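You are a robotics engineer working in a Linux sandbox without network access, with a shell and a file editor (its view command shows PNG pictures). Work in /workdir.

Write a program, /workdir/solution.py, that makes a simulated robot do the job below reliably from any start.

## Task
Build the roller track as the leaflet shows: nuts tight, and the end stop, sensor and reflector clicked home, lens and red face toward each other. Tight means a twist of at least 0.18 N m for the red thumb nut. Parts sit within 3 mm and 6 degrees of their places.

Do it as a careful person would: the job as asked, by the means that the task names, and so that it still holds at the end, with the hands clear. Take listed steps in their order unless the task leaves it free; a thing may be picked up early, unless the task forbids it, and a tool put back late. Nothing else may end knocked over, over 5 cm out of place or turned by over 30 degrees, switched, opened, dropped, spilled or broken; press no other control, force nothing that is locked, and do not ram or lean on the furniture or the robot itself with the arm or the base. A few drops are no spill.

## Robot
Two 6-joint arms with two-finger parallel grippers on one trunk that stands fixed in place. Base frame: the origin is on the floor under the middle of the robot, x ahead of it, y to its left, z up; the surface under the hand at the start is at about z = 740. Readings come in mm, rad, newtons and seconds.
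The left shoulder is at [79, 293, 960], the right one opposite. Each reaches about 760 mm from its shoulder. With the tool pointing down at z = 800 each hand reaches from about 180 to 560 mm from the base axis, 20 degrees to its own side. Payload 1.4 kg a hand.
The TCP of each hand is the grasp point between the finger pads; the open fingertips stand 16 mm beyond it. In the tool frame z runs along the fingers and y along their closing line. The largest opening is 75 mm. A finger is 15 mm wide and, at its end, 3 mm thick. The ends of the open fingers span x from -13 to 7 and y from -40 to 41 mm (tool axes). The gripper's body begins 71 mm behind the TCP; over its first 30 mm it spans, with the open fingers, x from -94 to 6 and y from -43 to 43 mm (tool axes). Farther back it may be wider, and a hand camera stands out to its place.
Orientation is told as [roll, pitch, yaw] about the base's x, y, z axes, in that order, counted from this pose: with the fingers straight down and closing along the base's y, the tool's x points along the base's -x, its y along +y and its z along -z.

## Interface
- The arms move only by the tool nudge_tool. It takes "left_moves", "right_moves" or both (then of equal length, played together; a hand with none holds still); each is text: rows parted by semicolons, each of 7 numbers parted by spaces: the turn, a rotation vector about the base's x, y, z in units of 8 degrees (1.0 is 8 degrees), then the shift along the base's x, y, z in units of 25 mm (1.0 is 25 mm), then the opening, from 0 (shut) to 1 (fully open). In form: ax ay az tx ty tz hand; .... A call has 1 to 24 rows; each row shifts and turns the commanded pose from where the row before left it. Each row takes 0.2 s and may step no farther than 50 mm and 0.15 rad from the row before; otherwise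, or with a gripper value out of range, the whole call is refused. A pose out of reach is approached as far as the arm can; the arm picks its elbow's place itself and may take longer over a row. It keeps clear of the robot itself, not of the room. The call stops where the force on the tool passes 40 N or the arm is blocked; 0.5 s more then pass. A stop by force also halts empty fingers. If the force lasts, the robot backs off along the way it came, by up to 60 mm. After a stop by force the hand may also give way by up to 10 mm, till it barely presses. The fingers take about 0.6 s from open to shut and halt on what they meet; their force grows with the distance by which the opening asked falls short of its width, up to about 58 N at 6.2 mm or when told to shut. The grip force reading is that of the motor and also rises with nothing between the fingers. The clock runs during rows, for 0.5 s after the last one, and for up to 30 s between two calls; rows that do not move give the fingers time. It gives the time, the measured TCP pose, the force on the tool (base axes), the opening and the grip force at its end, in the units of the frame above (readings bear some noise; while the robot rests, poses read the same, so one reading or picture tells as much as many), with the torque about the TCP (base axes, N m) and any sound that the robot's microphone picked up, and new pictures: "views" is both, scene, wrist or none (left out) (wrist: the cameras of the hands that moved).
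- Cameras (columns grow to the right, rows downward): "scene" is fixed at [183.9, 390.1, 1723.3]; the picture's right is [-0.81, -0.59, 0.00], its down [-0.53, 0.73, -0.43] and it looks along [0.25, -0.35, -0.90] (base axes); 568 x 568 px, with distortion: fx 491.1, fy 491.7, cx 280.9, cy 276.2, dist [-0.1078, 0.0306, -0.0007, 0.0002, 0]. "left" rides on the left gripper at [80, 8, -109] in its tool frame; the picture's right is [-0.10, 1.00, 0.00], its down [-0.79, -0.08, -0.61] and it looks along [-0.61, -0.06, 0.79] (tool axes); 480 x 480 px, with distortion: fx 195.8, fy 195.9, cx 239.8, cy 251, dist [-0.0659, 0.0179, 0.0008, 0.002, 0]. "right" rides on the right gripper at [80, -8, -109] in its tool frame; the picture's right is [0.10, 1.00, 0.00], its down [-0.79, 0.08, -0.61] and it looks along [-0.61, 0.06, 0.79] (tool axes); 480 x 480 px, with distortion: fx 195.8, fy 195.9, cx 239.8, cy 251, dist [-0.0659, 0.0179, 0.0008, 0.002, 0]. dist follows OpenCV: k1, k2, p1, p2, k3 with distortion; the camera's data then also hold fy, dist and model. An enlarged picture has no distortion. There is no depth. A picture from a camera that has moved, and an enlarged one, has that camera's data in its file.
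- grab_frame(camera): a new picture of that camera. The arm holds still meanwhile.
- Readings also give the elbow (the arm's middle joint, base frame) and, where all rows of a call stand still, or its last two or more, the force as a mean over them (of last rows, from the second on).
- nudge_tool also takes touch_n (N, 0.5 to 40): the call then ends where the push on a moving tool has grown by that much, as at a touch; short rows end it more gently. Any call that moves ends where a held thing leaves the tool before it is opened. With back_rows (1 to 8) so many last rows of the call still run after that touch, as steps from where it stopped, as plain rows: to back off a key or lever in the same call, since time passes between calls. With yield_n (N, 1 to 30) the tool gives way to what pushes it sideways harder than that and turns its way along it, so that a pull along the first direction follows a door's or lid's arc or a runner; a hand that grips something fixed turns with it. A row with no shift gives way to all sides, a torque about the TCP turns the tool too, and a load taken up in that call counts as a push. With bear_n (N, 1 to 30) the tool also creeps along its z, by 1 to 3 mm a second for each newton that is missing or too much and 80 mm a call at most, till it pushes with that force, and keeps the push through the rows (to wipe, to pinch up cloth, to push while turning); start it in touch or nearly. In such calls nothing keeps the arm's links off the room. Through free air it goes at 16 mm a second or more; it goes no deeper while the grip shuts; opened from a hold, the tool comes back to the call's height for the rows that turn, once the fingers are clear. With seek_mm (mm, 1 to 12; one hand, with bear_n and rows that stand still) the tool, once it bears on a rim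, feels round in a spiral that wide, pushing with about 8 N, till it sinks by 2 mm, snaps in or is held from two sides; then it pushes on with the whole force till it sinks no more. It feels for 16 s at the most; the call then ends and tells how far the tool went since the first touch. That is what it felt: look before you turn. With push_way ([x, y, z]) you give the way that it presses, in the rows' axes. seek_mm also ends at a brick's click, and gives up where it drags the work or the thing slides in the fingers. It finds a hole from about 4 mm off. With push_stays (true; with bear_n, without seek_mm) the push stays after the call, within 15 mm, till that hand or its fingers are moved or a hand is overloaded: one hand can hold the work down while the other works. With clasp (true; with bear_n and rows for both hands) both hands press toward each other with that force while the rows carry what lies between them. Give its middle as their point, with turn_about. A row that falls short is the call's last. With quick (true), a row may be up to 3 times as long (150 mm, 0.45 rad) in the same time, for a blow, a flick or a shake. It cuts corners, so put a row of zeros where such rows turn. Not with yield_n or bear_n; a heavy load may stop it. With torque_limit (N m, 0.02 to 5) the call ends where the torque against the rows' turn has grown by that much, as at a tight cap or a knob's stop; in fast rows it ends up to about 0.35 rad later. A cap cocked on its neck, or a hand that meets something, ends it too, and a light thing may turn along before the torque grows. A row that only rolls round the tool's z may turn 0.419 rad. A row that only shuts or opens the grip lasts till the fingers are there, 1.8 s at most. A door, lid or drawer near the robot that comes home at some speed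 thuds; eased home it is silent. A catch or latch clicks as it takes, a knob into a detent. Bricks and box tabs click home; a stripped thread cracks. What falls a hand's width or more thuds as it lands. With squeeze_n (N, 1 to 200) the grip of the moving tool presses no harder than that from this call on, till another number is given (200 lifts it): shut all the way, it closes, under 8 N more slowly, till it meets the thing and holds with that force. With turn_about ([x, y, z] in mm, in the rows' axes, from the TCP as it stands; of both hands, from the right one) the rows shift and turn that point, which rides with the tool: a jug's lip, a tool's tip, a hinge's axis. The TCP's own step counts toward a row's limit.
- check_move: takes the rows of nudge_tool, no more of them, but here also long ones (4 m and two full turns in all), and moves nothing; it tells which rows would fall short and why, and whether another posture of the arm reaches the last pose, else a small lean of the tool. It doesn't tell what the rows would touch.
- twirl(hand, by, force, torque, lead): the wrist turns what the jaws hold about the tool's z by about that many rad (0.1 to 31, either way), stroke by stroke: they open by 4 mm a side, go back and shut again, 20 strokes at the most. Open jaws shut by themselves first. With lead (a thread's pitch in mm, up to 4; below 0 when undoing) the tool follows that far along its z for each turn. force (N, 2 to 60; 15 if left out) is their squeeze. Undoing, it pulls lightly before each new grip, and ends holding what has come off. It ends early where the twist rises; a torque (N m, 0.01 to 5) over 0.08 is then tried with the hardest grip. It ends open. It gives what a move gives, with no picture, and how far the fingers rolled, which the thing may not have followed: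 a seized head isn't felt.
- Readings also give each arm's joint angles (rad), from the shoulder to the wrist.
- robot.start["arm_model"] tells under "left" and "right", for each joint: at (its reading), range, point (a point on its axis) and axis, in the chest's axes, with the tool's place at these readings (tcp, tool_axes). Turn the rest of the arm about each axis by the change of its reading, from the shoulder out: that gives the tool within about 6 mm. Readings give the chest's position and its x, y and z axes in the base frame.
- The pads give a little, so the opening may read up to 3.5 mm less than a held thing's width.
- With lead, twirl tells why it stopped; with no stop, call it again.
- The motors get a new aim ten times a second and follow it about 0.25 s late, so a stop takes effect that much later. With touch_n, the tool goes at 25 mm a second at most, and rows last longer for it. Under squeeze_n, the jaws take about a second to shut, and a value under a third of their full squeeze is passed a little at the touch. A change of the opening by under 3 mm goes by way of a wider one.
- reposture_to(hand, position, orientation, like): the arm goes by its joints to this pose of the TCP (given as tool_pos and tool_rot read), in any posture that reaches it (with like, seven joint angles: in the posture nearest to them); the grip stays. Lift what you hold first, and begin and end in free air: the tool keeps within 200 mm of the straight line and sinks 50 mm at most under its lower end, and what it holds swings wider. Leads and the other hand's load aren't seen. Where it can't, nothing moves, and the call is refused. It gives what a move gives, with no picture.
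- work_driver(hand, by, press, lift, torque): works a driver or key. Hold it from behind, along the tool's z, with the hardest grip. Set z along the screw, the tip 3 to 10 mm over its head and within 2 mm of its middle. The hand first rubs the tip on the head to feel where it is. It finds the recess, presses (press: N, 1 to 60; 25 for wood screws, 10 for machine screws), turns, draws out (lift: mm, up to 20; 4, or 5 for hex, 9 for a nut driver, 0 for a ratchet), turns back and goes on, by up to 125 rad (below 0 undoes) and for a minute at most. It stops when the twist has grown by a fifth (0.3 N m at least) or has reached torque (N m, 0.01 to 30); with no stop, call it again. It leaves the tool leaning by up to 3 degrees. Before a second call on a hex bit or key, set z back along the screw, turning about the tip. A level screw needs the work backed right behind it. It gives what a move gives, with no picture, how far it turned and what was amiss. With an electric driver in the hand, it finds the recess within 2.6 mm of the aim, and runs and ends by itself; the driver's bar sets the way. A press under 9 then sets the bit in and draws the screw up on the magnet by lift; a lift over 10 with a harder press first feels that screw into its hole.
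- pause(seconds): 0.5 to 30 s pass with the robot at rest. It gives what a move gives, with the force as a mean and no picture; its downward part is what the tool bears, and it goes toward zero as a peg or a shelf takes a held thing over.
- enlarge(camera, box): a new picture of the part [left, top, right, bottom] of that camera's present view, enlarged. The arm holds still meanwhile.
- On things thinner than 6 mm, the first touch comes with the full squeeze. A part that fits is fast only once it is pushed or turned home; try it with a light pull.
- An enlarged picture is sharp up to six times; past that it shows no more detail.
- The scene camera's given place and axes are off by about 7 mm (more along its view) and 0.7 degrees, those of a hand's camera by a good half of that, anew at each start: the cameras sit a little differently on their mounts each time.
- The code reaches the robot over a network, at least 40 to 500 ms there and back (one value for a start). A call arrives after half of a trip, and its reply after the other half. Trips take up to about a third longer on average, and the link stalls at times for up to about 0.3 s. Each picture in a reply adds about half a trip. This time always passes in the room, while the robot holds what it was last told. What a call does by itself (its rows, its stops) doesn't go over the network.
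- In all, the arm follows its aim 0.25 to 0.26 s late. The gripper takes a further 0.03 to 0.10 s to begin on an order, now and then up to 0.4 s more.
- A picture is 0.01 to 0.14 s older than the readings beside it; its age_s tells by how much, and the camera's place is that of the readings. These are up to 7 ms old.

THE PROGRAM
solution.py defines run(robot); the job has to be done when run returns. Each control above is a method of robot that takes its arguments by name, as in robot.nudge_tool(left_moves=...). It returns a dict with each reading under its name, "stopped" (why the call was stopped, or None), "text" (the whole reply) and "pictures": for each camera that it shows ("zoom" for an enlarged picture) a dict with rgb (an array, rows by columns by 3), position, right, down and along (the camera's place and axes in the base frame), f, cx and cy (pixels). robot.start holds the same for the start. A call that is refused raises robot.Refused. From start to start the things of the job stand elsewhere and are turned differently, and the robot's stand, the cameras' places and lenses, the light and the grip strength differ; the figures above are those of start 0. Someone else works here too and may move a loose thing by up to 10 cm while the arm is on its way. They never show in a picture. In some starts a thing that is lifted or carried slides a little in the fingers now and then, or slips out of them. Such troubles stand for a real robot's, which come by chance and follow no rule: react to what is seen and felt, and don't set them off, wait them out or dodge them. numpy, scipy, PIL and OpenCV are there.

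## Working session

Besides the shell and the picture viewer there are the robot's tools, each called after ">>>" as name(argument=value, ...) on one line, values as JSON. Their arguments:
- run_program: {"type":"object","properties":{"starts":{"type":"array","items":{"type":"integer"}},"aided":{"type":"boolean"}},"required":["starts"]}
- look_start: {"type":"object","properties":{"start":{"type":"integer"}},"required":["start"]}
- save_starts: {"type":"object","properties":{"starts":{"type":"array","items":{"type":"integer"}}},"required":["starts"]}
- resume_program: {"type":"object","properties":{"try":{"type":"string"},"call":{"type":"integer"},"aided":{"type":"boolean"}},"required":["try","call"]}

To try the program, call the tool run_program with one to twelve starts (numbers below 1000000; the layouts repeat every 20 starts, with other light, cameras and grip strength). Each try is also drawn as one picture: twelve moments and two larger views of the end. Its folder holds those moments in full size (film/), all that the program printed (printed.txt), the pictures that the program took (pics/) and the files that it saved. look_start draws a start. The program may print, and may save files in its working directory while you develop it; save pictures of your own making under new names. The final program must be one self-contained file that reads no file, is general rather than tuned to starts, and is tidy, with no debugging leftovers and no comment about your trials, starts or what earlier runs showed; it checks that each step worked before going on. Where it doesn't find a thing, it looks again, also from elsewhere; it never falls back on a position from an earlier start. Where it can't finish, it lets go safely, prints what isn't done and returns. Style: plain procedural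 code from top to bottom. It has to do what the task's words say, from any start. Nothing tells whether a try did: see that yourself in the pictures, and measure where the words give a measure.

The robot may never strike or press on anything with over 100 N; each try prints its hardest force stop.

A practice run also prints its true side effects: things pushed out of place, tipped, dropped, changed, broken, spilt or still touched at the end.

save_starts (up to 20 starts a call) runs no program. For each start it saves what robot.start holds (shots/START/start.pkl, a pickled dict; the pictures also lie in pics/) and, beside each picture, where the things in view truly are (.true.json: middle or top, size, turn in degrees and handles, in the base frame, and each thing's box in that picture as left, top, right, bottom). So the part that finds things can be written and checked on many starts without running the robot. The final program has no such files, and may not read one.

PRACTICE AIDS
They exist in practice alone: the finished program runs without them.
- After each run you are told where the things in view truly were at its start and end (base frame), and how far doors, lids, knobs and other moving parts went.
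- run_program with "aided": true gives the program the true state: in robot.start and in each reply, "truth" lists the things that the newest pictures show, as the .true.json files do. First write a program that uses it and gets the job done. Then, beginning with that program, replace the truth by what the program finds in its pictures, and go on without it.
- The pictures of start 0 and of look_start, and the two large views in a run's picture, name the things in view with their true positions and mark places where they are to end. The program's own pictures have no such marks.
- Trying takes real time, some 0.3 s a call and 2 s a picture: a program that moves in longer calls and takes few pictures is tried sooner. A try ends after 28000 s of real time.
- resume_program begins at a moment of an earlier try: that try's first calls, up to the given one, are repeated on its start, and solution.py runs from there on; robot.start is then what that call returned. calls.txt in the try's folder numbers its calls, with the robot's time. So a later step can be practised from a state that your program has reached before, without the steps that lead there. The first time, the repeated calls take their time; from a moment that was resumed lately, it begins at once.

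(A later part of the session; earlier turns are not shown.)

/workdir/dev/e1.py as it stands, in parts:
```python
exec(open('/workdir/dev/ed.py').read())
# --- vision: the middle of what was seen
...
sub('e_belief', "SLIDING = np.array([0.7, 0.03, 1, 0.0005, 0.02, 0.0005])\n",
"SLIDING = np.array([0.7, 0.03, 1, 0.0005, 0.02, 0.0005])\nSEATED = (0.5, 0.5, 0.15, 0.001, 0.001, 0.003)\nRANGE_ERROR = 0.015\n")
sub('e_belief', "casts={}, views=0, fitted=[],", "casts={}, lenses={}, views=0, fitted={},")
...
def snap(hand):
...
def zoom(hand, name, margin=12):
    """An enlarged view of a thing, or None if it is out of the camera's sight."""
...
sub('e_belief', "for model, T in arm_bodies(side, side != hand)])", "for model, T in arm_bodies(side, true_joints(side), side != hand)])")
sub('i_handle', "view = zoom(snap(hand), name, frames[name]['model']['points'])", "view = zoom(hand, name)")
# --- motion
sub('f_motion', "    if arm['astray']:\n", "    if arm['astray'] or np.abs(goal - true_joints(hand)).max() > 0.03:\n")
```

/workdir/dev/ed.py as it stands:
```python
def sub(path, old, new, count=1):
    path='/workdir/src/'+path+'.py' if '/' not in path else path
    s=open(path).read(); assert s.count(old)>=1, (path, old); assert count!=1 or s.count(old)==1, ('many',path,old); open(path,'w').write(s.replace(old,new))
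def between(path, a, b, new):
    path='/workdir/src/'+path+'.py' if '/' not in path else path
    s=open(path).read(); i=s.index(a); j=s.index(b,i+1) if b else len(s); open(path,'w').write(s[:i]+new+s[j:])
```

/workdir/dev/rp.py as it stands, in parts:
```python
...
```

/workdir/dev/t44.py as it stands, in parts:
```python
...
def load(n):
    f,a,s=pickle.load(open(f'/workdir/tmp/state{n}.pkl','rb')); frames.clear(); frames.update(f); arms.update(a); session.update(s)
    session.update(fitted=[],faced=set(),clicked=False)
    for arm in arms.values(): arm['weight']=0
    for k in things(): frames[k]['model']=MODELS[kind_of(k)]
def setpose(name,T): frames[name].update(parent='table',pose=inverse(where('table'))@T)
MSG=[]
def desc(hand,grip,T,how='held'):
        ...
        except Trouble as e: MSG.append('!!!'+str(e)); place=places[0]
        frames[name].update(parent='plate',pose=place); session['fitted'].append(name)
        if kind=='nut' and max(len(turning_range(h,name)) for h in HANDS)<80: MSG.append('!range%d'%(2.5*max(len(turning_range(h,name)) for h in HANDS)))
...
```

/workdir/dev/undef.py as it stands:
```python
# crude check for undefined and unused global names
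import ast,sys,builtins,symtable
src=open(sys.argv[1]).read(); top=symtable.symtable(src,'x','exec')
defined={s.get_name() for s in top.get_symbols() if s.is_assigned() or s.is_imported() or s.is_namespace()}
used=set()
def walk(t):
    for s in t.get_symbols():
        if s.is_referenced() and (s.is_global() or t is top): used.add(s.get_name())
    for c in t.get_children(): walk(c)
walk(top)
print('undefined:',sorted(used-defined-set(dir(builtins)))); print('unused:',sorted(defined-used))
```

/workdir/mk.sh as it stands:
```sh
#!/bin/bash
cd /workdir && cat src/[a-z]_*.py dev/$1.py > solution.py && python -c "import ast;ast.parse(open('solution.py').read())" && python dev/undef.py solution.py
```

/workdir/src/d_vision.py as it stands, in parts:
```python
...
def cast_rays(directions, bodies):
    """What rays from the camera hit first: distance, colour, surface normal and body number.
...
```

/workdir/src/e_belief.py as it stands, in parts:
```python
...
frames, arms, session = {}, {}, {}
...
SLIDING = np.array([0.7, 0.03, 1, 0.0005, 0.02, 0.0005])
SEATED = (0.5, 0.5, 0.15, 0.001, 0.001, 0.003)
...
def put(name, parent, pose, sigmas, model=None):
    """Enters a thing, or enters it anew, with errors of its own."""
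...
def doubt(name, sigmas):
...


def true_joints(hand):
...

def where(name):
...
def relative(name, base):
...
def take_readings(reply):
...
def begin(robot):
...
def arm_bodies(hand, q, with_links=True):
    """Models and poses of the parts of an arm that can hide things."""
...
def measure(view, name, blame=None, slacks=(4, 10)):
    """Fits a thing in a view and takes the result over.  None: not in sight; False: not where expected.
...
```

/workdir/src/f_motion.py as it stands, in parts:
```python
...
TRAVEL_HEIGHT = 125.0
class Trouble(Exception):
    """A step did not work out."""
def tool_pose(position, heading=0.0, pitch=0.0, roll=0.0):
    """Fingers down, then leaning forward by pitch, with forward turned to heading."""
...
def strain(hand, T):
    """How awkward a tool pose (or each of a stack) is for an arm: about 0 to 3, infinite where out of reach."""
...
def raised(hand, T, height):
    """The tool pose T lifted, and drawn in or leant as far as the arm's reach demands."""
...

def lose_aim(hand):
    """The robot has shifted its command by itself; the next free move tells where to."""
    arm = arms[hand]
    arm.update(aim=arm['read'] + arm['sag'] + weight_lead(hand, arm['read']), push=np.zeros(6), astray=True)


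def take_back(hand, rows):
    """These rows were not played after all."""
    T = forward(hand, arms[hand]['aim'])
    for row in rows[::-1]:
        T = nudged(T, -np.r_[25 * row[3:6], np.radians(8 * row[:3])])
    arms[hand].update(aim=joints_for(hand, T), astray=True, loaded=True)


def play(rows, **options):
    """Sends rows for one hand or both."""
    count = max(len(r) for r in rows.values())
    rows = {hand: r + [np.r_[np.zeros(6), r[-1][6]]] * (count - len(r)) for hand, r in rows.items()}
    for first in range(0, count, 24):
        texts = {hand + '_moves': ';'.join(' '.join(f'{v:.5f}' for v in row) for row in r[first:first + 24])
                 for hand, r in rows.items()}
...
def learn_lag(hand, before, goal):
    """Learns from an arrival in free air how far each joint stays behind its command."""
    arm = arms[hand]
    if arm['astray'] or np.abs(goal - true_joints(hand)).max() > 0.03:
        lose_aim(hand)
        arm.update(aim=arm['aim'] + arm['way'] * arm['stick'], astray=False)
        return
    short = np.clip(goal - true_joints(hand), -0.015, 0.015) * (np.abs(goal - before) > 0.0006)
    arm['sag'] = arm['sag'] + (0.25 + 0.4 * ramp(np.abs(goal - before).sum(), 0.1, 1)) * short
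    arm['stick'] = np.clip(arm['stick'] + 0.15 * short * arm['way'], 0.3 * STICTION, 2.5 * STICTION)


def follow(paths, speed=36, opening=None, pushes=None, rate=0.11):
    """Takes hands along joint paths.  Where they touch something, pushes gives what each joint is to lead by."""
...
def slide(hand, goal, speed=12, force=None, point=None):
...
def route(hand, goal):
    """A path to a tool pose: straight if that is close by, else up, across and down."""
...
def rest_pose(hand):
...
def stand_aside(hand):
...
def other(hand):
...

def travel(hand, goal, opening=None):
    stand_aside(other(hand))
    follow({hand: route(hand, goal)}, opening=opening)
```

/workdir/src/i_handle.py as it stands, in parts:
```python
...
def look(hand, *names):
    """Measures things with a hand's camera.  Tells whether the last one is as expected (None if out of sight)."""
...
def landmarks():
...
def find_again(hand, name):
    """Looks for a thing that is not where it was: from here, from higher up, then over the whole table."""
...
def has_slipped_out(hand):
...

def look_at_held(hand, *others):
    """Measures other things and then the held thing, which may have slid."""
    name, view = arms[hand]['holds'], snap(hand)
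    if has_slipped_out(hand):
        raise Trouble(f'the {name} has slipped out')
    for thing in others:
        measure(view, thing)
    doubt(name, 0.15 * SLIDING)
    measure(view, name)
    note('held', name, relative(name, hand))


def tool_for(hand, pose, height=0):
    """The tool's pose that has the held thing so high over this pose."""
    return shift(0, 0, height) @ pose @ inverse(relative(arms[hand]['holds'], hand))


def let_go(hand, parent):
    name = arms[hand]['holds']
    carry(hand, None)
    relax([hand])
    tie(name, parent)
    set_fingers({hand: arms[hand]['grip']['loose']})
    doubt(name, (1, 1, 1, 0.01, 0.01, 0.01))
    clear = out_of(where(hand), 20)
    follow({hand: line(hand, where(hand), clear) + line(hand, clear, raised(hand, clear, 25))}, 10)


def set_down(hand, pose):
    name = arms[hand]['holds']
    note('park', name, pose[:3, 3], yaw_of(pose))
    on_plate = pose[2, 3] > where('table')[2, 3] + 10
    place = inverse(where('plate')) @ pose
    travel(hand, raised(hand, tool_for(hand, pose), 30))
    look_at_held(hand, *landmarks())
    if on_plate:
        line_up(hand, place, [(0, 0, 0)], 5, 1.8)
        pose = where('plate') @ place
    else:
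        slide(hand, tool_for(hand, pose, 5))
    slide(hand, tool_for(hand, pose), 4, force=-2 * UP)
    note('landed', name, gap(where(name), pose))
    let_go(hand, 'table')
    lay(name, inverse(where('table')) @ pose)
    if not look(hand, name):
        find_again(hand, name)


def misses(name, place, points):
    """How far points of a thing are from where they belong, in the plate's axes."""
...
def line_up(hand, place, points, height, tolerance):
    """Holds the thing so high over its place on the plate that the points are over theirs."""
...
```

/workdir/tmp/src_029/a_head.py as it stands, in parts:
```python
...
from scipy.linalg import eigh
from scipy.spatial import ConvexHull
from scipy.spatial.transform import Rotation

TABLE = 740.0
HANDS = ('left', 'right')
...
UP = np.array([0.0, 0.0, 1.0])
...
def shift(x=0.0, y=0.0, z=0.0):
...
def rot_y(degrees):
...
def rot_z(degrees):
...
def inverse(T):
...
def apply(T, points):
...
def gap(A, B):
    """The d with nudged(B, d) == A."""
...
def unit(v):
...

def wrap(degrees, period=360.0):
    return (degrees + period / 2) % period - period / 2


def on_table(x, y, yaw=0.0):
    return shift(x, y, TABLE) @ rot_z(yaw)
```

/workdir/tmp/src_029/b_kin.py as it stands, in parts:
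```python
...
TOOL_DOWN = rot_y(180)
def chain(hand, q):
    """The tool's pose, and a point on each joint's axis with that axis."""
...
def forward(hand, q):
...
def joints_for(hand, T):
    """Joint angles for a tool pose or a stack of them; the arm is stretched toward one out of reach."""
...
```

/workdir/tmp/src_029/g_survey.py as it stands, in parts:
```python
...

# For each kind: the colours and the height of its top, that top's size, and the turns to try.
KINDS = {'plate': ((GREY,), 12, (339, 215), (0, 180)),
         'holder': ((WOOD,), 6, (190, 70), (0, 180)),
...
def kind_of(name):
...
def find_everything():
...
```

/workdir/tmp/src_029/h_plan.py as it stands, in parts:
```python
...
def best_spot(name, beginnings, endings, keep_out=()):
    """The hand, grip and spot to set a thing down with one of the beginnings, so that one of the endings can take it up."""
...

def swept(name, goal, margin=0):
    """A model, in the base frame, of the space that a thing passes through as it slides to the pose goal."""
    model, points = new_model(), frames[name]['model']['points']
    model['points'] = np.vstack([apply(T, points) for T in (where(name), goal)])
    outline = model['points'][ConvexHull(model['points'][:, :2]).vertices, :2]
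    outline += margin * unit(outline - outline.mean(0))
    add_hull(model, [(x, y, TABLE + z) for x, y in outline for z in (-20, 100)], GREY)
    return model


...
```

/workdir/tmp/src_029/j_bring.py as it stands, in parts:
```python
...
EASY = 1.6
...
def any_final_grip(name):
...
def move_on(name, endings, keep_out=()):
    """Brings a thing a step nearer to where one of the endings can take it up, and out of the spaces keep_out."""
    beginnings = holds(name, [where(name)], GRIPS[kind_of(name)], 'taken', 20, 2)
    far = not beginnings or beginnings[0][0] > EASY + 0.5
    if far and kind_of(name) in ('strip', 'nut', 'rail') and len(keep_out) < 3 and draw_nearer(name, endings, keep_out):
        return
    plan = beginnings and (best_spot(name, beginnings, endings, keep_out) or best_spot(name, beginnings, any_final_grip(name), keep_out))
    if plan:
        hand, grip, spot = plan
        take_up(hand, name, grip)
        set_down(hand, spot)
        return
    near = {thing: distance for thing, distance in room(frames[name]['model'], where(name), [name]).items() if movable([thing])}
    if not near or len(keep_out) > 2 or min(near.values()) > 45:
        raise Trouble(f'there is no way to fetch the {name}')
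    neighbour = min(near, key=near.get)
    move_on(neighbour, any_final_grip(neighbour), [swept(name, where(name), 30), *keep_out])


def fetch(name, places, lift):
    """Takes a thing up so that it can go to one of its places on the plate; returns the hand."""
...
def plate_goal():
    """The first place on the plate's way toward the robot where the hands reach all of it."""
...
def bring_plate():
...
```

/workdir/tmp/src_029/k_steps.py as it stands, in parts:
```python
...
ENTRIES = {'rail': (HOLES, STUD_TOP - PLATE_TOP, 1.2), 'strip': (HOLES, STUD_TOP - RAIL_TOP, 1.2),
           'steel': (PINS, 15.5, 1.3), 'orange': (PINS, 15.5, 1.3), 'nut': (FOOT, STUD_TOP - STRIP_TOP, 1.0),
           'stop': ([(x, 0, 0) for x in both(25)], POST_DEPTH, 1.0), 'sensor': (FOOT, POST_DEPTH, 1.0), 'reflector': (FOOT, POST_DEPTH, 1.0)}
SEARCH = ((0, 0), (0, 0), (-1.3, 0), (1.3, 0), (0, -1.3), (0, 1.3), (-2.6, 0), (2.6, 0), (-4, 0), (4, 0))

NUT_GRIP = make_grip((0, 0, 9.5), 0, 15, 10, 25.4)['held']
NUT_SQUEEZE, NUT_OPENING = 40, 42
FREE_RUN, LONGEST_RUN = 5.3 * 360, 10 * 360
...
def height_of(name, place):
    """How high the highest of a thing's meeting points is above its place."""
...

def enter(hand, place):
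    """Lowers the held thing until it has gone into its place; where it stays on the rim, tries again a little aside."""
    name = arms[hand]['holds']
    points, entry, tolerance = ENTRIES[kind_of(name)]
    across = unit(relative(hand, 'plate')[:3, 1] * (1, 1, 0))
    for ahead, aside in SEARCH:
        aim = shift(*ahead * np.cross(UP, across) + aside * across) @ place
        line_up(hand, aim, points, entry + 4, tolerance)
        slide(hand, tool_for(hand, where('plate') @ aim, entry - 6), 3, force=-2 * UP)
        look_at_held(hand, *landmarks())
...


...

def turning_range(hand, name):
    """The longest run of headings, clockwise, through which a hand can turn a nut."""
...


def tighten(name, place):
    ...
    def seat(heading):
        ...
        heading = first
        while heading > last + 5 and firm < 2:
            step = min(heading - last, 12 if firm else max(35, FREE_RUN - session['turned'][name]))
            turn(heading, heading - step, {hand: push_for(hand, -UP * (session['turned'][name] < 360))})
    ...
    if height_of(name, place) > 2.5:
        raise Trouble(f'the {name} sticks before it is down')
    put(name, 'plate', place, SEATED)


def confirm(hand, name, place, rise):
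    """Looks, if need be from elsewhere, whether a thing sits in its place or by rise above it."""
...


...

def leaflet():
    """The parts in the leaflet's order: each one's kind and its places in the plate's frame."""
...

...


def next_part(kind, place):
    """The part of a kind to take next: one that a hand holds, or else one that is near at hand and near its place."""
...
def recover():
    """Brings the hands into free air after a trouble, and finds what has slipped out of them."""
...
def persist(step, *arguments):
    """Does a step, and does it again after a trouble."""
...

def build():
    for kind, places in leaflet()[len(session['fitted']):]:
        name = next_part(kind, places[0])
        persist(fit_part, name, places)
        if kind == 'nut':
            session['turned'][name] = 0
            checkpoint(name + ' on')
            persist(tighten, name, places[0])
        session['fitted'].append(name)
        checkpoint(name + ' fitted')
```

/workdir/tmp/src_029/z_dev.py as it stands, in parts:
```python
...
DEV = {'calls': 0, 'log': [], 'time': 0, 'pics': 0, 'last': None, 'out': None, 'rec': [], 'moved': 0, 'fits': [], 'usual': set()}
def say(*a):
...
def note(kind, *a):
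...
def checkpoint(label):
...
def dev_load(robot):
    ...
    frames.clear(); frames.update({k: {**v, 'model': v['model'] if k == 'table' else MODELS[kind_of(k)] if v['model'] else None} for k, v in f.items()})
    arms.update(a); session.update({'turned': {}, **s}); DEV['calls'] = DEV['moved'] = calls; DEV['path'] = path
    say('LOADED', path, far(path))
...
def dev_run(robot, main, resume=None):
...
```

```bash
cd /workdir
cat > dev/e2.py <<'EOF'
exec(open('/workdir/dev/ed.py').read())
between('f_motion', "def lose_aim(hand):", "def take_back", '''def lose_aim(hand):
    """The robot has shifted its command by itself, to about where the tool is."""
    arms[hand].update(aim=arms[hand]['read'], push=np.zeros(6), astray=True)


def restate_aim(hand):
    """Gives the command outright, which rows cannot do."""
    q = arms[hand]['aim']
    T = forward(hand, q) @ TOOL_DOWN
    try:
        reply = take_readings(session['robot'].reposture_to(hand=hand, position=T[:3, 3].tolist(), like=np.insert(q, 2, 0).tolist(),
                                                            orientation=Rotation.from_matrix(T[:3, :3]).as_euler('xyz').tolist()))
    except session['robot'].Refused:
        return
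    arms[hand]['astray'] = False
    if reply['stopped']:
        lose_aim(hand)


''')
between('f_motion', "    if arm['astray'] or", "    short = np.clip", '''    if arm['astray']:
        restate_aim(hand)
        return
''')
sub('f_motion', "def travel(hand, goal, opening=None):", '''def skeleton(hand, q):
    """Points along an arm and through its hand."""
    T, joints = chain(hand, q)[:2]
    corners = np.vstack([joints[2:5], apply(T, [(-44, 0, -90), (0, 0, 0), (80, 0, -109)])])
    return np.vstack([np.linspace(a, b, 7) for a, b in zip(corners, corners[1:])])


def travel(hand, goal, opening=None):''')
sub('a_head', "from scipy.spatial import ConvexHull\n", "from scipy.spatial import ConvexHull, distance_matrix\n")
sub('a_head', '''def wrap(degrees, period=360.0):
    return (degrees + period / 2) % period - period / 2


def on_table(x, y, yaw=0.0):
    return shift(x, y, TABLE) @ rot_z(yaw)


''', '')

# --- the other hand's camera
sub('h_plan', "def swept(name, goal, margin=0):", '''def lookouts(hand, tool, bodies, targets):
    """Poses of the other hand from which its camera sees the targets across the view of this hand's camera, the best first."""
    poses, scores = [], 0
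    for heading, dip, distance in product(range(0, 360, 15), (22, 30, 40, 50, 62), (290, 350, 420)):
        pose = tool_pose(targets.mean(0) - distance * (rot_z(heading) @ rot_y(dip))[:3, 0], heading, 32 - dip)
        poses.append(pose @ shift(-80, 0, 109))
    poses = np.array([pose for pose in poses if apply(pose, (0, 0, 18))[2] > TABLE + TRAVEL_HEIGHT and strain(other(hand), pose) < 2])
    eyes = (poses @ shift(80, 0, -109))[:, :3, 3]
    for target in targets:
        shown = [cast_rays(unit(eyes - point), [(model, shift(*-point) @ T) for model, T in bodies])[3] < 0
                 for point in target + np.array([(0, 0, -8), (0, 0, -4), (15, 0, 0), (-15, 0, 0), (0, 15, 0), (0, -15, 0)])]
        across = np.linalg.norm(np.cross(unit(eyes - target), unit(apply(tool, (80, 0, -109)) - target)), axis=1)
        scores = scores + np.sqrt(np.mean(shown, axis=0) * 300 / np.linalg.norm(eyes - target, axis=1)) * across / len(targets)
    return poses[np.argsort(0.08 * strain(other(hand), poses) - scores)]


def swept(name, goal, margin=0):''')

between('i_handle', "def look_at_held(hand, *others):", "def tool_for", '''def look_at_held(hand, *others):
    """Measures other things and then the held thing, which may have slid."""
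    name, view = arms[hand]['holds'], snap(hand)
    if has_slipped_out(hand):
        raise Trouble(f'the {name} has slipped out')
    for thing in others:
        measure(view, thing)
    doubt(name, 0.15 * SLIDING)
    measure(view, name, slacks=() if kind_of(name) == 'steel' else (4, 10))    # reflections would mislead a wide search
    note('held', name, relative(name, hand))


def post_lookout(hand, pose, points):
    """Brings the other hand to where it can watch points of the held thing as that comes to this pose."""
    lookout, tool, model = other(hand), tool_for(hand, pose), frames[arms[hand]['holds']]['model']
    taken = np.vstack([skeleton(hand, joints_for(hand, T)) for T in (tool, where(hand), raised(hand, tool, 60))]
                      + [apply(pose, model['points'][::40])])
    for goal in lookouts(hand, tool, arm_bodies(hand, joints_for(hand, tool)) + [(model, shift(0, 0, 4) @ pose)], apply(pose, points)):
        way = np.linspace(true_joints(lookout), joints_for(lookout, goal), 5)[1:]
        if min(distance_matrix(skeleton(lookout, q), taken).min() for q in way) > 145:
            note('lookout', lookout, goal[:3, 3], apply(goal, (80, 0, -109)) - apply(pose, points).mean(0))
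            follow({lookout: route(lookout, goal)})
            look(lookout, *landmarks())
            return


def look_across(hand, name):
    """Measures a thing on the plate, enlarged, with the other hand's camera."""
    view = zoom(other(hand), name)
    return view and [measure(view, thing) for thing in landmarks() + [name]][-1]


def inspect(hand):
    """Measures the held thing against the plate with both hands' cameras."""
    look_at_held(hand, *landmarks())
    look_across(hand, arms[hand]['holds'])


''')
sub('i_handle', """        look_at_held(hand, *landmarks())
        miss = misses""", """        inspect(hand)
        miss = misses""")

between('k_steps', "SEATED = ", "\n# For each kind", "")
between('k_steps', "SEARCH = ", "\nNUT_GRIP", "")
sub('k_steps', "NUT_SQUEEZE, NUT_OPENING = 40, 42", "NUT_SQUEEZE, NUT_OPENING = 52, 42")
between('k_steps', "def enter(hand, place):", "def turning_range", '''def rub(hand, tool, radius):
    """Rubs the held thing lightly on a rim, in a spiral round the tool pose, so that it sinks in where it fits."""
    spiral = [rot_z(180 * r)[:3, 0] * r for r in np.arange(1, radius, 1 / 6)]
    follow({hand: [joints_for(hand, shift(*step) @ tool) for step in spiral]}, 4, pushes={hand: np.zeros(6)})


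def enter(hand, place):
    """Lowers the held thing until it has gone into its place."""
    name = arms[hand]['holds']
    points, entry, tolerance = ENTRIES[kind_of(name)]
    for _ in range(3):
        line_up(hand, place, points, entry + 4, tolerance)
        for radius in (0, 5, 8):
            if radius:
                rub(hand, tool_for(hand, where('plate') @ place, entry - 4), radius)
                note('rubbed', name, misses(name, place, points), radius)
            slide(hand, tool_for(hand, where('plate') @ place, entry - 6), 3, force=-2 * UP)
            inspect(hand)
            note('pressed', name, misses(name, place, points), radius)
            if height_of(name, place) < entry - 3.5:
                return
        slide(hand, shift(0, 0, entry + 6 - height_of(name, place)) @ where(hand), 6)
    raise Trouble(f'the {name} does not go in')


def push_home(hand, place):
    name = arms[hand]['holds']
    if height_of(name, place) > 20:
        slide(hand, tool_for(hand, where('plate') @ place, 8), 6, force=-1 * UP)
    for force in (3, 6, 9):
        slide(hand, tool_for(hand, where('plate') @ place), 4, force=-force * UP)
        inspect(hand)
        note('home', name, force, misses(name, place, ENTRIES[kind_of(name)][0]))
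        if height_of(name, place) < 3.5:
            return
    raise Trouble(f'the {name} does not go home')


def click_home(hand, place):
    name = arms[hand]['holds']
    for force in (6, 10, 15, 20, 26):
        slide(hand, tool_for(hand, where('plate') @ place), 4, force=-force * UP, point=where(name)[:3, 3])
        inspect(hand)
        note('home', name, force, misses(name, place, ENTRIES[kind_of(name)][0]), arms[hand]['force'], session['clicked'])
        if session['clicked']:
            return
    raise Trouble(f'the {name} does not click')


''')
sub('k_steps', "max(35, FREE_RUN", "max(28, FREE_RUN")
sub('k_steps', "        while heading > last + 5 and firm < 2:", "        while heading > last + 5 and firm < 2 and np.linalg.norm(gap(seat(heading), where(hand))[:2]) < 5:")
sub('k_steps', """        raise Trouble(f'the {name} sticks before it is down')
    put(name, 'plate', place, SEATED)
""", """        raise Trouble(f'the {name} sticks before it is down')
""")
between('k_steps', "def confirm(hand, name, place, rise):", "def leaflet", '''def confirm(hand, name, place):
    """Looks with both hands, if need be from higher up, whether a thing has stayed in its place."""
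    for height in (0, 30):
        if height:
            slide(hand, raised(hand, where(hand), height))
        put(name, 'plate', place, (1, 1.5, 0.7, 0.005, 0.005, 0.005))
        seen = look_across(hand, name) or look(hand, *landmarks(), name)
        note('FITTED', name, seen, misses(name, place, ENTRIES[kind_of(name)][0]))
        if seen and np.abs(misses(name, place, ENTRIES[kind_of(name)][0])).max() < 3.5:
            return
    if seen is False:
        find_again(hand, name)
    if seen is not None:
        raise Trouble(f'the {name} has not stayed in its place')


def fit_part(name, places):
    """Fetches a part and fits it in one of its places, which are all as good as each other; returns that place."""
    kind = kind_of(name)
    points, entry, _ = ENTRIES[kind]
    hand = fetch(name, places, entry + 10)
    place = min(places, key=lambda place: strain(hand, tool_for(hand, where('plate') @ place)))
    travel(hand, raised(hand, tool_for(hand, where('plate') @ place, entry), 22))
    doubt('plate', (0.2, 0.2, 0, 0, 0, 0.001))
    look_at_held(hand, *landmarks())
    post_lookout(hand, shift(0, 0, entry) @ where('plate') @ place, points)
    checkpoint(name + ' held')
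    session['clicked'] = False
    enter(hand, place)
    if kind != 'nut':
        (click_home if kind in ('stop', 'sensor', 'reflector') else push_home)(hand, place)
    let_go(hand, 'plate')
    confirm(hand, name, shift(0, 0, 6 * (kind == 'nut')) @ place)
    return place


''')
between('k_steps', "def build():", None, '''def build():
    for kind, places in leaflet()[len(session['fitted']):]:
        name = next_part(kind, places[0])
        place = persist(fit_part, name, places)
        if kind == 'nut':
            session['turned'][name] = 0
            checkpoint(name + ' on')
            persist(tighten, name, place)
        session['fitted'][name] = place
        put(name, 'plate', place, SEATED)
        checkpoint(name + ' fitted')


''')
sub('j_bring', "    far = not beginnings or beginnings[0][0] > EASY + 0.5\n", "    far = not beginnings or (beginnings[0][0] > EASY + 0.5 and kind_of(name) != 'rail')\n")
sub('z_dev', "session.update({'turned': {}, **s})", "session.update({'turned': {}, 'lenses': {}, **s})")
EOF
python dev/e2.py && ./mk.sh s4 && sed -i "s/session.update(fitted=\[\]/session.update(fitted={}/; s/session\['fitted'\].append(name)/session['fitted'][name]=place/" dev/t44.py && cat dev/vl.py | head -20
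```

```text
undefined: []
unused: ['run', 'sigmas_of']
import glob,pickle,sys,os
_src=''.join(open(f).read() for f in sorted(glob.glob('/workdir/src/[a-z]_*.py')))
exec(compile(_src,'src','exec'))
np.set_printoptions(precision=2,suppress=True,linewidth=200)
def told(p):
    T=np.eye(4); T[:3,:3]=Rotation.from_matrix(np.c_[p['right'],p['down'],p['along']]).as_matrix(); T[:3,3]=p['position']; return T
def readpose(r,h):
    T=np.eye(4); T[:3,:3]=Rotation.from_euler('xyz',r[h+'_tool_rot']).as_matrix()@TOOL_DOWN[:3,:3]; T[:3,3]=r[h+'_tool_pos']; return T
def readq(r,h): return joints_for(h,readpose(r,h),np.array(r[h+'_joint angles'])[[0,1,3,4,5,6]])[0]
def overlay(view,bodies,others=[],scale=2,img=None,allpts=False):
    im=cv2.resize(view['rgb'].astype(np.uint8)[...,::-1],None,fx=scale,fy=scale,interpolation=cv2.INTER_CUBIC) if img is None else img
    for i,(m,T) in enumerate(bodies):
        if allpts:
            px=project(view,apply(T,m['points'])); col=[(255,0,255)]*len(px)
        else:
            pts,tan,ac,b,a=edge_samples(view,m,T,[x for j,x in enumerate(bodies) if j!=i]+others)
            if not len(pts): continue
            px,ac,J=edge_rows(view,T,pts,tan); f,w=find_edges(view,px,ac,b,a,2)
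            col=[(0,255,0) if (ww>0.3 and abs(ff)<.6) else (0,255,255) if ww>0.3 and abs(ff)<1.2 else (255,0,255) if aa!=bb else (255,200,100) for ff,ww,aa,bb in zip(f,w,a,b)]
        for p,c in zip(px,col):
```

```bash
cd /workdir && sed -i "s/for step in spiral\]}, 4,/for step in spiral]}, 2.5,/" src/k_steps.py && cat > dev/t63.py <<'EOF'
# dry run with lookouts
__name__='x'
exec(open('/workdir/dev/t44.py').read())
def setq(hand,T): arms[hand]['read']=joints_for(hand,T)-arms[hand]['offsets']; arms[hand]['wobble']=np.zeros(6)
def follow(paths,*a,**k): pass
def look(*a): pass
def note(kind,*a):
    if kind=='lookout':
        e=a[2]; MSG.append('| %s az %.0f dip %.0f r %.0f at %s'%(a[0][0],np.degrees(np.arctan2(e[1],e[0])),np.degrees(np.arcsin(e[2]/np.linalg.norm(e))),np.linalg.norm(e),a[1].round()))
for n in map(int,sys.argv[1:]):
    load(n); MSG.clear()
    try: bring_plate()
    except Trouble as e: setpose('plate',plate_goal())
    print('L',n,'plate',where('plate')[:2,3].round())
    for kind,places in leaflet():
        name=next_part(kind,places[0]); points,entry,_=ENTRIES[kind]
        try:
            hand=fetch(name,places,entry+10); grip=arms[hand]['grip']; MSG.clear()
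            frames[name].update(parent=hand,pose=inverse(grip['held']))
            place=min(places,key=lambda p:strain(hand,where('plate')@p@grip['held'])); MSG.append(name+' -> '+desc(hand,grip,where('plate')@place))
            setq(hand,raised(hand,tool_for(hand,where('plate')@place,entry),22)); setq(other(hand),rest_pose(other(hand)))
            e=where(hand+' camera')[:3,3]-(where('plate')@place)[:3,3]-(entry+22)*UP; MSG.append('own az %.0f dip %.0f'%(np.degrees(np.arctan2(e[1],e[0])),np.degrees(np.arcsin(e[2]/np.linalg.norm(e)))))
            t=time.time(); post_lookout(hand,shift(0,0,entry)@where('plate')@place,points); MSG.append('%.1fs'%(time.time()-t)); arms[hand]['holds']=None
        except Trouble as e: MSG.append('!!!'+str(e)); place=places[0]
        frames[name].update(parent='plate',pose=place); session['fitted'][name]=place
        print('    ',' '.join(MSG))
EOF
python dev/t63.py 3 0
```

```text
L 3 plate [438.  75.]
     rail 1 -> l30/0.2 own az 89 dip 28 | r az -150 dip 30 r 420 at [258. -64. 913.] 0.0s
     rail 2 -> l0/0.0 own az 88 dip 52 | r az -135 dip 30 r 420 at [ 178. -124.  913.] 0.0s
     steel 2 -> l10/0.0 own az 179 dip 46 | r az -75 dip 30 r 420 at [ 512. -260.  898.] 0.0s
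     steel 4 -> l0/0.0 own az 178 dip 56 | r az -90 dip 30 r 420 at [ 438. -205.  898.] 0.0s
     steel 3 -> l0/0.0 own az 178 dip 56 | r az -90 dip 30 r 420 at [ 438. -173.  898.] 0.0s
     steel 5 -> l0/0.0 own az 178 dip 56 | r az -90 dip 30 r 420 at [ 438. -141.  898.] 0.0s
     steel 1 -> l10/0.0 own az 179 dip 46 | r az -90 dip 30 r 420 at [ 437. -109.  898.] 0.0s
     orange 1 -> l10/0.0 own az 169 dip 45 | r az -75 dip 40 r 350 at [ 492. -218.  900.] 0.0s
     orange 2 -> l10/0.0 own az 179 dip 46 | r az -75 dip 30 r 420 at [ 511. -228.  898.] 0.0s
     strip 1 -> r30/0.3 own az -87 dip 23 | l az 150 dip 30 r 420 at [258. 216. 913.] 0.0s
     strip 2 -> r10/0.2 own az -86 dip 39 | l az 90 dip 40 r 420 at [376. 332. 960.] 0.0s
     nut 1 -> l0/0.0 own az -107 dip 59 | r az -150 dip 30 r 420 at [257.  61. 913.] 0.0s
     nut 2 -> l30/0.1 own az -136 dip 30 | r az -90 dip 30 r 420 at [375. -81. 913.] 0.0s
     nut 3 -> r15/0.0 own az -146 dip 45 | l az 90 dip 30 r 420 at [502. 231. 913.] 0.0s
     nut 4 -> r0/0.0 own az -114 dip 60 | l az 75 dip 30 r 420 at [450. 220. 913.] 0.0s
     stop -> r0/0.0 own az -174 dip 65 | l az 90 dip 40 r 420 at [440. 177. 915.] 0.0s
     sensor -> r0/0.1 own az -174 dip 67 | l az 60 dip 40 r 420 at [474. 233. 915.] 0.0s
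     reflector -> r30/0.2 own az -176 dip 46 | l az 105 dip 40 r 420 at [466. 261. 914.] 0.0s
L 0 plate [424. -91.]
     rail 1 -> l30/0.4 own az 86 dip 28 | r az -150 dip 30 r 420 at [ 244. -233.  913.] 0.0s
     rail 2 -> l10/0.3 own az 86 dip 44 | r az -150 dip 40 r 420 at [ 139. -219.  960.] 0.0s
     steel 2 -> l20/0.3 own az 163 dip 32 | r az -90 dip 40 r 350 at [ 423. -359.  900.] 0.0s
     steel 1 -> l20/0.2 own az 169 dip 34 | r az -90 dip 40 r 350 at [ 424. -295.  900.] 0.0s
     steel 3 -> l10/0.0 own az 166 dip 44 | r az -75 dip 40 r 350 at [ 478. -256.  900.] 0.0s
     steel 4 -> l10/0.0 own az 166 dip 44 | r az -75 dip 40 r 350 at [ 479. -224.  900.] 0.0s
     steel 5 -> l10/0.0 own az 176 dip 45 | r az -75 dip 30 r 420 at [ 499. -266.  898.] 0.0s
     orange 1 -> l30/0.5 own az 167 dip 23 | r az -90 dip 40 r 350 at [ 422. -391.  900.] 0.0s
     orange 2 -> l10/0.2 own az 157 dip 41 | r az -75 dip 40 r 350 at [ 476. -320.  900.] 0.0s
     strip 1 -> r10/0.0 own az -89 dip 38 | l az 150 dip 30 r 420 at [244.  47. 913.] 0.0s
     strip 2 -> r30/0.1 own az -89 dip 22 | l az 105 dip 40 r 420 at [296. 159. 960.] 0.0s
     nut 1 -> r30/0.0 own az -134 dip 30 | l az 90 dip 40 r 350 at [490. 236. 915.] 0.0s
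     nut 2 -> r0/0.1 own az 139 dip 58 | l az 60 dip 40 r 350 at [468. 212. 916.] 0.0s
     nut 3 -> r15/0.0 own az -163 dip 44 | l az 135 dip 30 r 420 at [285. -20. 913.] 0.0s
     nut 4 -> r0/0.0 own az -56 dip 58 | l az 90 dip 30 r 420 at [359.  65. 913.] 0.0sTraceback (most recent call last):
  File "/workdir/dev/t63.py", line 23, in <module>
    t=time.time(); post_lookout(hand,shift(0,0,entry)@where('plate')@place,points); MSG.append('%.1fs'%(time.time()-t)); arms[hand]['holds']=None
                   ~~~~~~~~~~~~^^^^^^^^^^^^^^^^^^^^^^^^^^^^^^^^^^^^^^^^^^^^^^^^^^^
  File "src", line 1725, in post_lookout
  File "src", line 1552, in lookouts
ValueError: matmul: Input operand 1 has a mismatch in its core dimension 0, with gufunc signature (n?,k),(k,m?)->(n?,m?) (size 4 is different from 0)
```

```bash
cd /workdir && cat > dev/e3.py <<'EOF'
exec(open('/workdir/dev/ed.py').read())
between('h_plan', "    poses, scores = [], 0\n", "    for target in targets:", '''    poses = np.array([tool_pose(targets.mean(0) - distance * (rot_z(heading) @ rot_y(dip))[:3, 0], heading, 32 - dip)
                      for heading in range(0, 360, 15) for dip in (22, 28, 34, 42, 50, 62) for distance in (280, 330, 380, 440)])
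    eyes, poses, scores = poses[:, :3, 3], poses @ shift(-80, 0, 109), 0
    usable = (poses[:, 2, 3] > TABLE + TRAVEL_HEIGHT + 18) & (eyes[:, 0] > 200) & (strain(other(hand), poses) < 1.5)
    eyes, poses = eyes[usable], poses[usable]
''')
EOF
python dev/e3.py; python dev/t63.py 0 11 | cut -c1-150
```

```text
L 0 plate [424. -91.]
     rail 1 -> l30/0.4 own az 86 dip 28 | r az -150 dip 34 r 380 at [ 279. -212.  910.] 0.0s
     rail 2 -> l10/0.3 own az 86 dip 44 | r az -90 dip 34 r 440 at [ 362. -378.  944.] 0.0s
     steel 2 -> l20/0.3 own az 163 dip 32 | r az -75 dip 42 r 330 at [ 471. -334.  894.] 0.0s
     steel 1 -> l20/0.2 own az 169 dip 34 | r az -90 dip 42 r 330 at [ 424. -277.  894.] 0.0s
     steel 3 -> l10/0.0 own az 166 dip 44 | r az -75 dip 34 r 380 at [ 487. -290.  895.] 0.0s
     steel 4 -> l10/0.0 own az 166 dip 44 | r az -75 dip 34 r 380 at [ 488. -258.  895.] 0.0s
     steel 5 -> l10/0.0 own az 176 dip 45 | r az -75 dip 34 r 380 at [ 489. -226.  895.] 0.0s
     orange 1 -> l30/0.5 own az 167 dip 23 | r az -90 dip 42 r 330 at [ 422. -373.  894.] 0.0s
     orange 2 -> l10/0.2 own az 157 dip 41 | r az -75 dip 42 r 330 at [ 471. -302.  894.] 0.0s
     strip 1 -> r10/0.0 own az -89 dip 38 | l az 150 dip 34 r 380 at [279.  26. 910.] 0.0s
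     strip 2 -> r30/0.1 own az -89 dip 22 | l az 105 dip 42 r 380 at [305. 125. 943.] 0.0s
     nut 1 -> r30/0.0 own az -134 dip 30 | l az 90 dip 34 r 380 at [490. 271. 910.] 0.0s
     nut 2 -> r0/0.1 own az 139 dip 58 | l az 75 dip 28 r 380 at [430. 275. 885.] 0.0s
     nut 3 -> r15/0.0 own az -163 dip 44 | l az 120 dip 28 r 380 at [359.  -3. 885.] 0.0s
     nut 4 -> r0/0.0 own az -56 dip 58 | l az 90 dip 28 r 380 at [359.  33. 885.] 0.0s
     stop -> r0/0.0 own az -177 dip 64 | l az 105 dip 34 r 440 at [345.  32. 898.] 0.0s
     sensor -> r0/0.0 own az -177 dip 66 | l az 60 dip 34 r 440 at [473.  97. 898.] 0.0s
     reflector -> r0/0.0 own az 94 dip 66 | l az 135 dip 34 r 440 at [312.  46. 898.] 0.0s
L 11 plate [442.  17.]
     rail 1 -> l20/0.1 own az 86 dip 36 | r az -150 dip 34 r 380 at [ 297. -103.  906.] 0.0s
     rail 2 -> l10/0.0 own az 86 dip 44 | r az -90 dip 34 r 440 at [ 380. -272.  940.] 0.0s
     steel 2 -> l10/0.0 own az 165 dip 44 | r az -75 dip 34 r 380 at [ 504. -278.  891.] 0.0s
     steel 1 -> l10/0.0 own az 175 dip 46 | r az -75 dip 34 r 380 at [ 504. -214.  891.] 0.0s
     steel 3 -> l10/0.0 own az 175 dip 46 | r az -75 dip 34 r 380 at [ 504. -182.  891.] 0.0s
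     steel 4 -> l0/0.0 own az 174 dip 56 | r az -75 dip 34 r 380 at [ 504. -150.  891.] 0.0s
     steel 5 -> l0/0.0 own az 174 dip 56 | r az -90 dip 28 r 440 at [ 442. -188.  894.] 0.0s
     orange 1 -> l20/0.2 own az 169 dip 35 | r az -90 dip 42 r 330 at [ 442. -265.  890.] 0.0s
     orange 2 -> l10/0.0 own az 165 dip 44 | r az -75 dip 34 r 380 at [ 504. -246.  891.] 0.0s
     strip 1 -> r20/0.2 own az -87 dip 30 | l az 150 dip 34 r 380 at [297. 136. 906.] 0.0s
     strip 2 -> r10/0.1 own az -86 dip 38 | l az 90 dip 34 r 440 at [380. 305. 940.] 0.0s
     nut 3 -> l30/0.0 own az 161 dip 30 | r az -135 dip 28 r 440 at [291. -71. 909.] 0.0s
     nut 4 -> r30/0.4 own az -86 dip 30 | l az 105 dip 42 r 380 at [323. 357. 939.] 0.0s
     nut 1 -> r0/0.0 own az 112 dip 58 | l az 150 dip 34 r 380 at [297.  11. 906.] 0.0s
     nut 2 -> r0/0.0 own az 127 dip 58 | l az 75 dip 28 r 440 at [458. 183. 909.] 0.0s
     stop -> r0/0.0 own az -174 dip 64 | l az 90 dip 34 r 440 at [442. 149. 894.] 0.0s
     sensor -> r10/0.0 own az -175 dip 59 | l az 60 dip 34 r 440 at [492. 203. 895.] 0.0s
     reflector -> r30/0.1 own az -176 dip 45 | l az 105 dip 34 r 440 at [461. 232. 894.] 0.0s
```

```bash
cd /workdir && cat > dev/e4.py <<'EOF'
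exec(open('/workdir/dev/ed.py').read())
between('k_steps', "def build():", None, '''def do_step(name, places):
    place = persist(fit_part, name, places)
    if kind_of(name) == 'nut':
        session['turned'][name] = 0
        checkpoint(name + ' on')
        persist(tighten, name, place)
    session['fitted'][name] = place
    put(name, 'plate', place, SEATED)
    checkpoint(name + ' fitted')


def clear_hands():
    """Sets down whatever the hands still hold, and takes them out of the way."""
    recover()
    for hand in HANDS:
        name = arms[hand]['holds']
        plan = name and best_spot(name, [(0, hand, arms[hand]['grip'])], any_final_grip(name))
        if plan:
            set_down(hand, plan[2])
    for hand in HANDS:
        stand_aside(hand)


''')
EOF
python dev/e4.py; cat > dev/build.py <<'EOF'
def build(skip=()):
    failed=[]
    _next=next_part
    for k,(kind, places) in enumerate(leaflet()):
        if kind in skip or any(np.allclose(p[:3,3],places[0][:3,3],atol=1) for p in session['fitted'].values()): continue
        name=next_part(kind, places[0]); t=DEV['time']
        try:
            do_step(name, places); say('STEP', name, 'took %.0f' % (DEV['time']-t))
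        except Trouble as e:
            say('GIVEUP', name, e); failed.append(name)
            if kind=='rail' or DEV['time']>2600: break
            try: persist(clear_hands)
            except Trouble: break
            if kind=='strip': skip=skip+('nut',)
            if kind=='nut': skip=skip+('nut',)
    persist(clear_hands)
    say('END failed', failed); print('failed', failed)
EOF
cat dev/build.py > dev/s4.py; cat >> dev/s4.py <<'EOF'
def main(robot):
    begin(robot); find_everything()
    checkpoint('surveyed')
    persist(bring_plate)
    checkpoint('plate')
    build()
def run(robot): dev_run(robot, main)
EOF
./mk.sh s4; cp -r src tmp/src_031; (for i in $(seq 1 200); do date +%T; free -m | sed -n 2p; ps -eo pcpu,rss,time,cmd --sort=-rss | head -4 | cut -c1-110; sleep 30; done > tmp/ps.log 2>&1 &)
```

```text
undefined: []
unused: ['run', 'sigmas_of']
```

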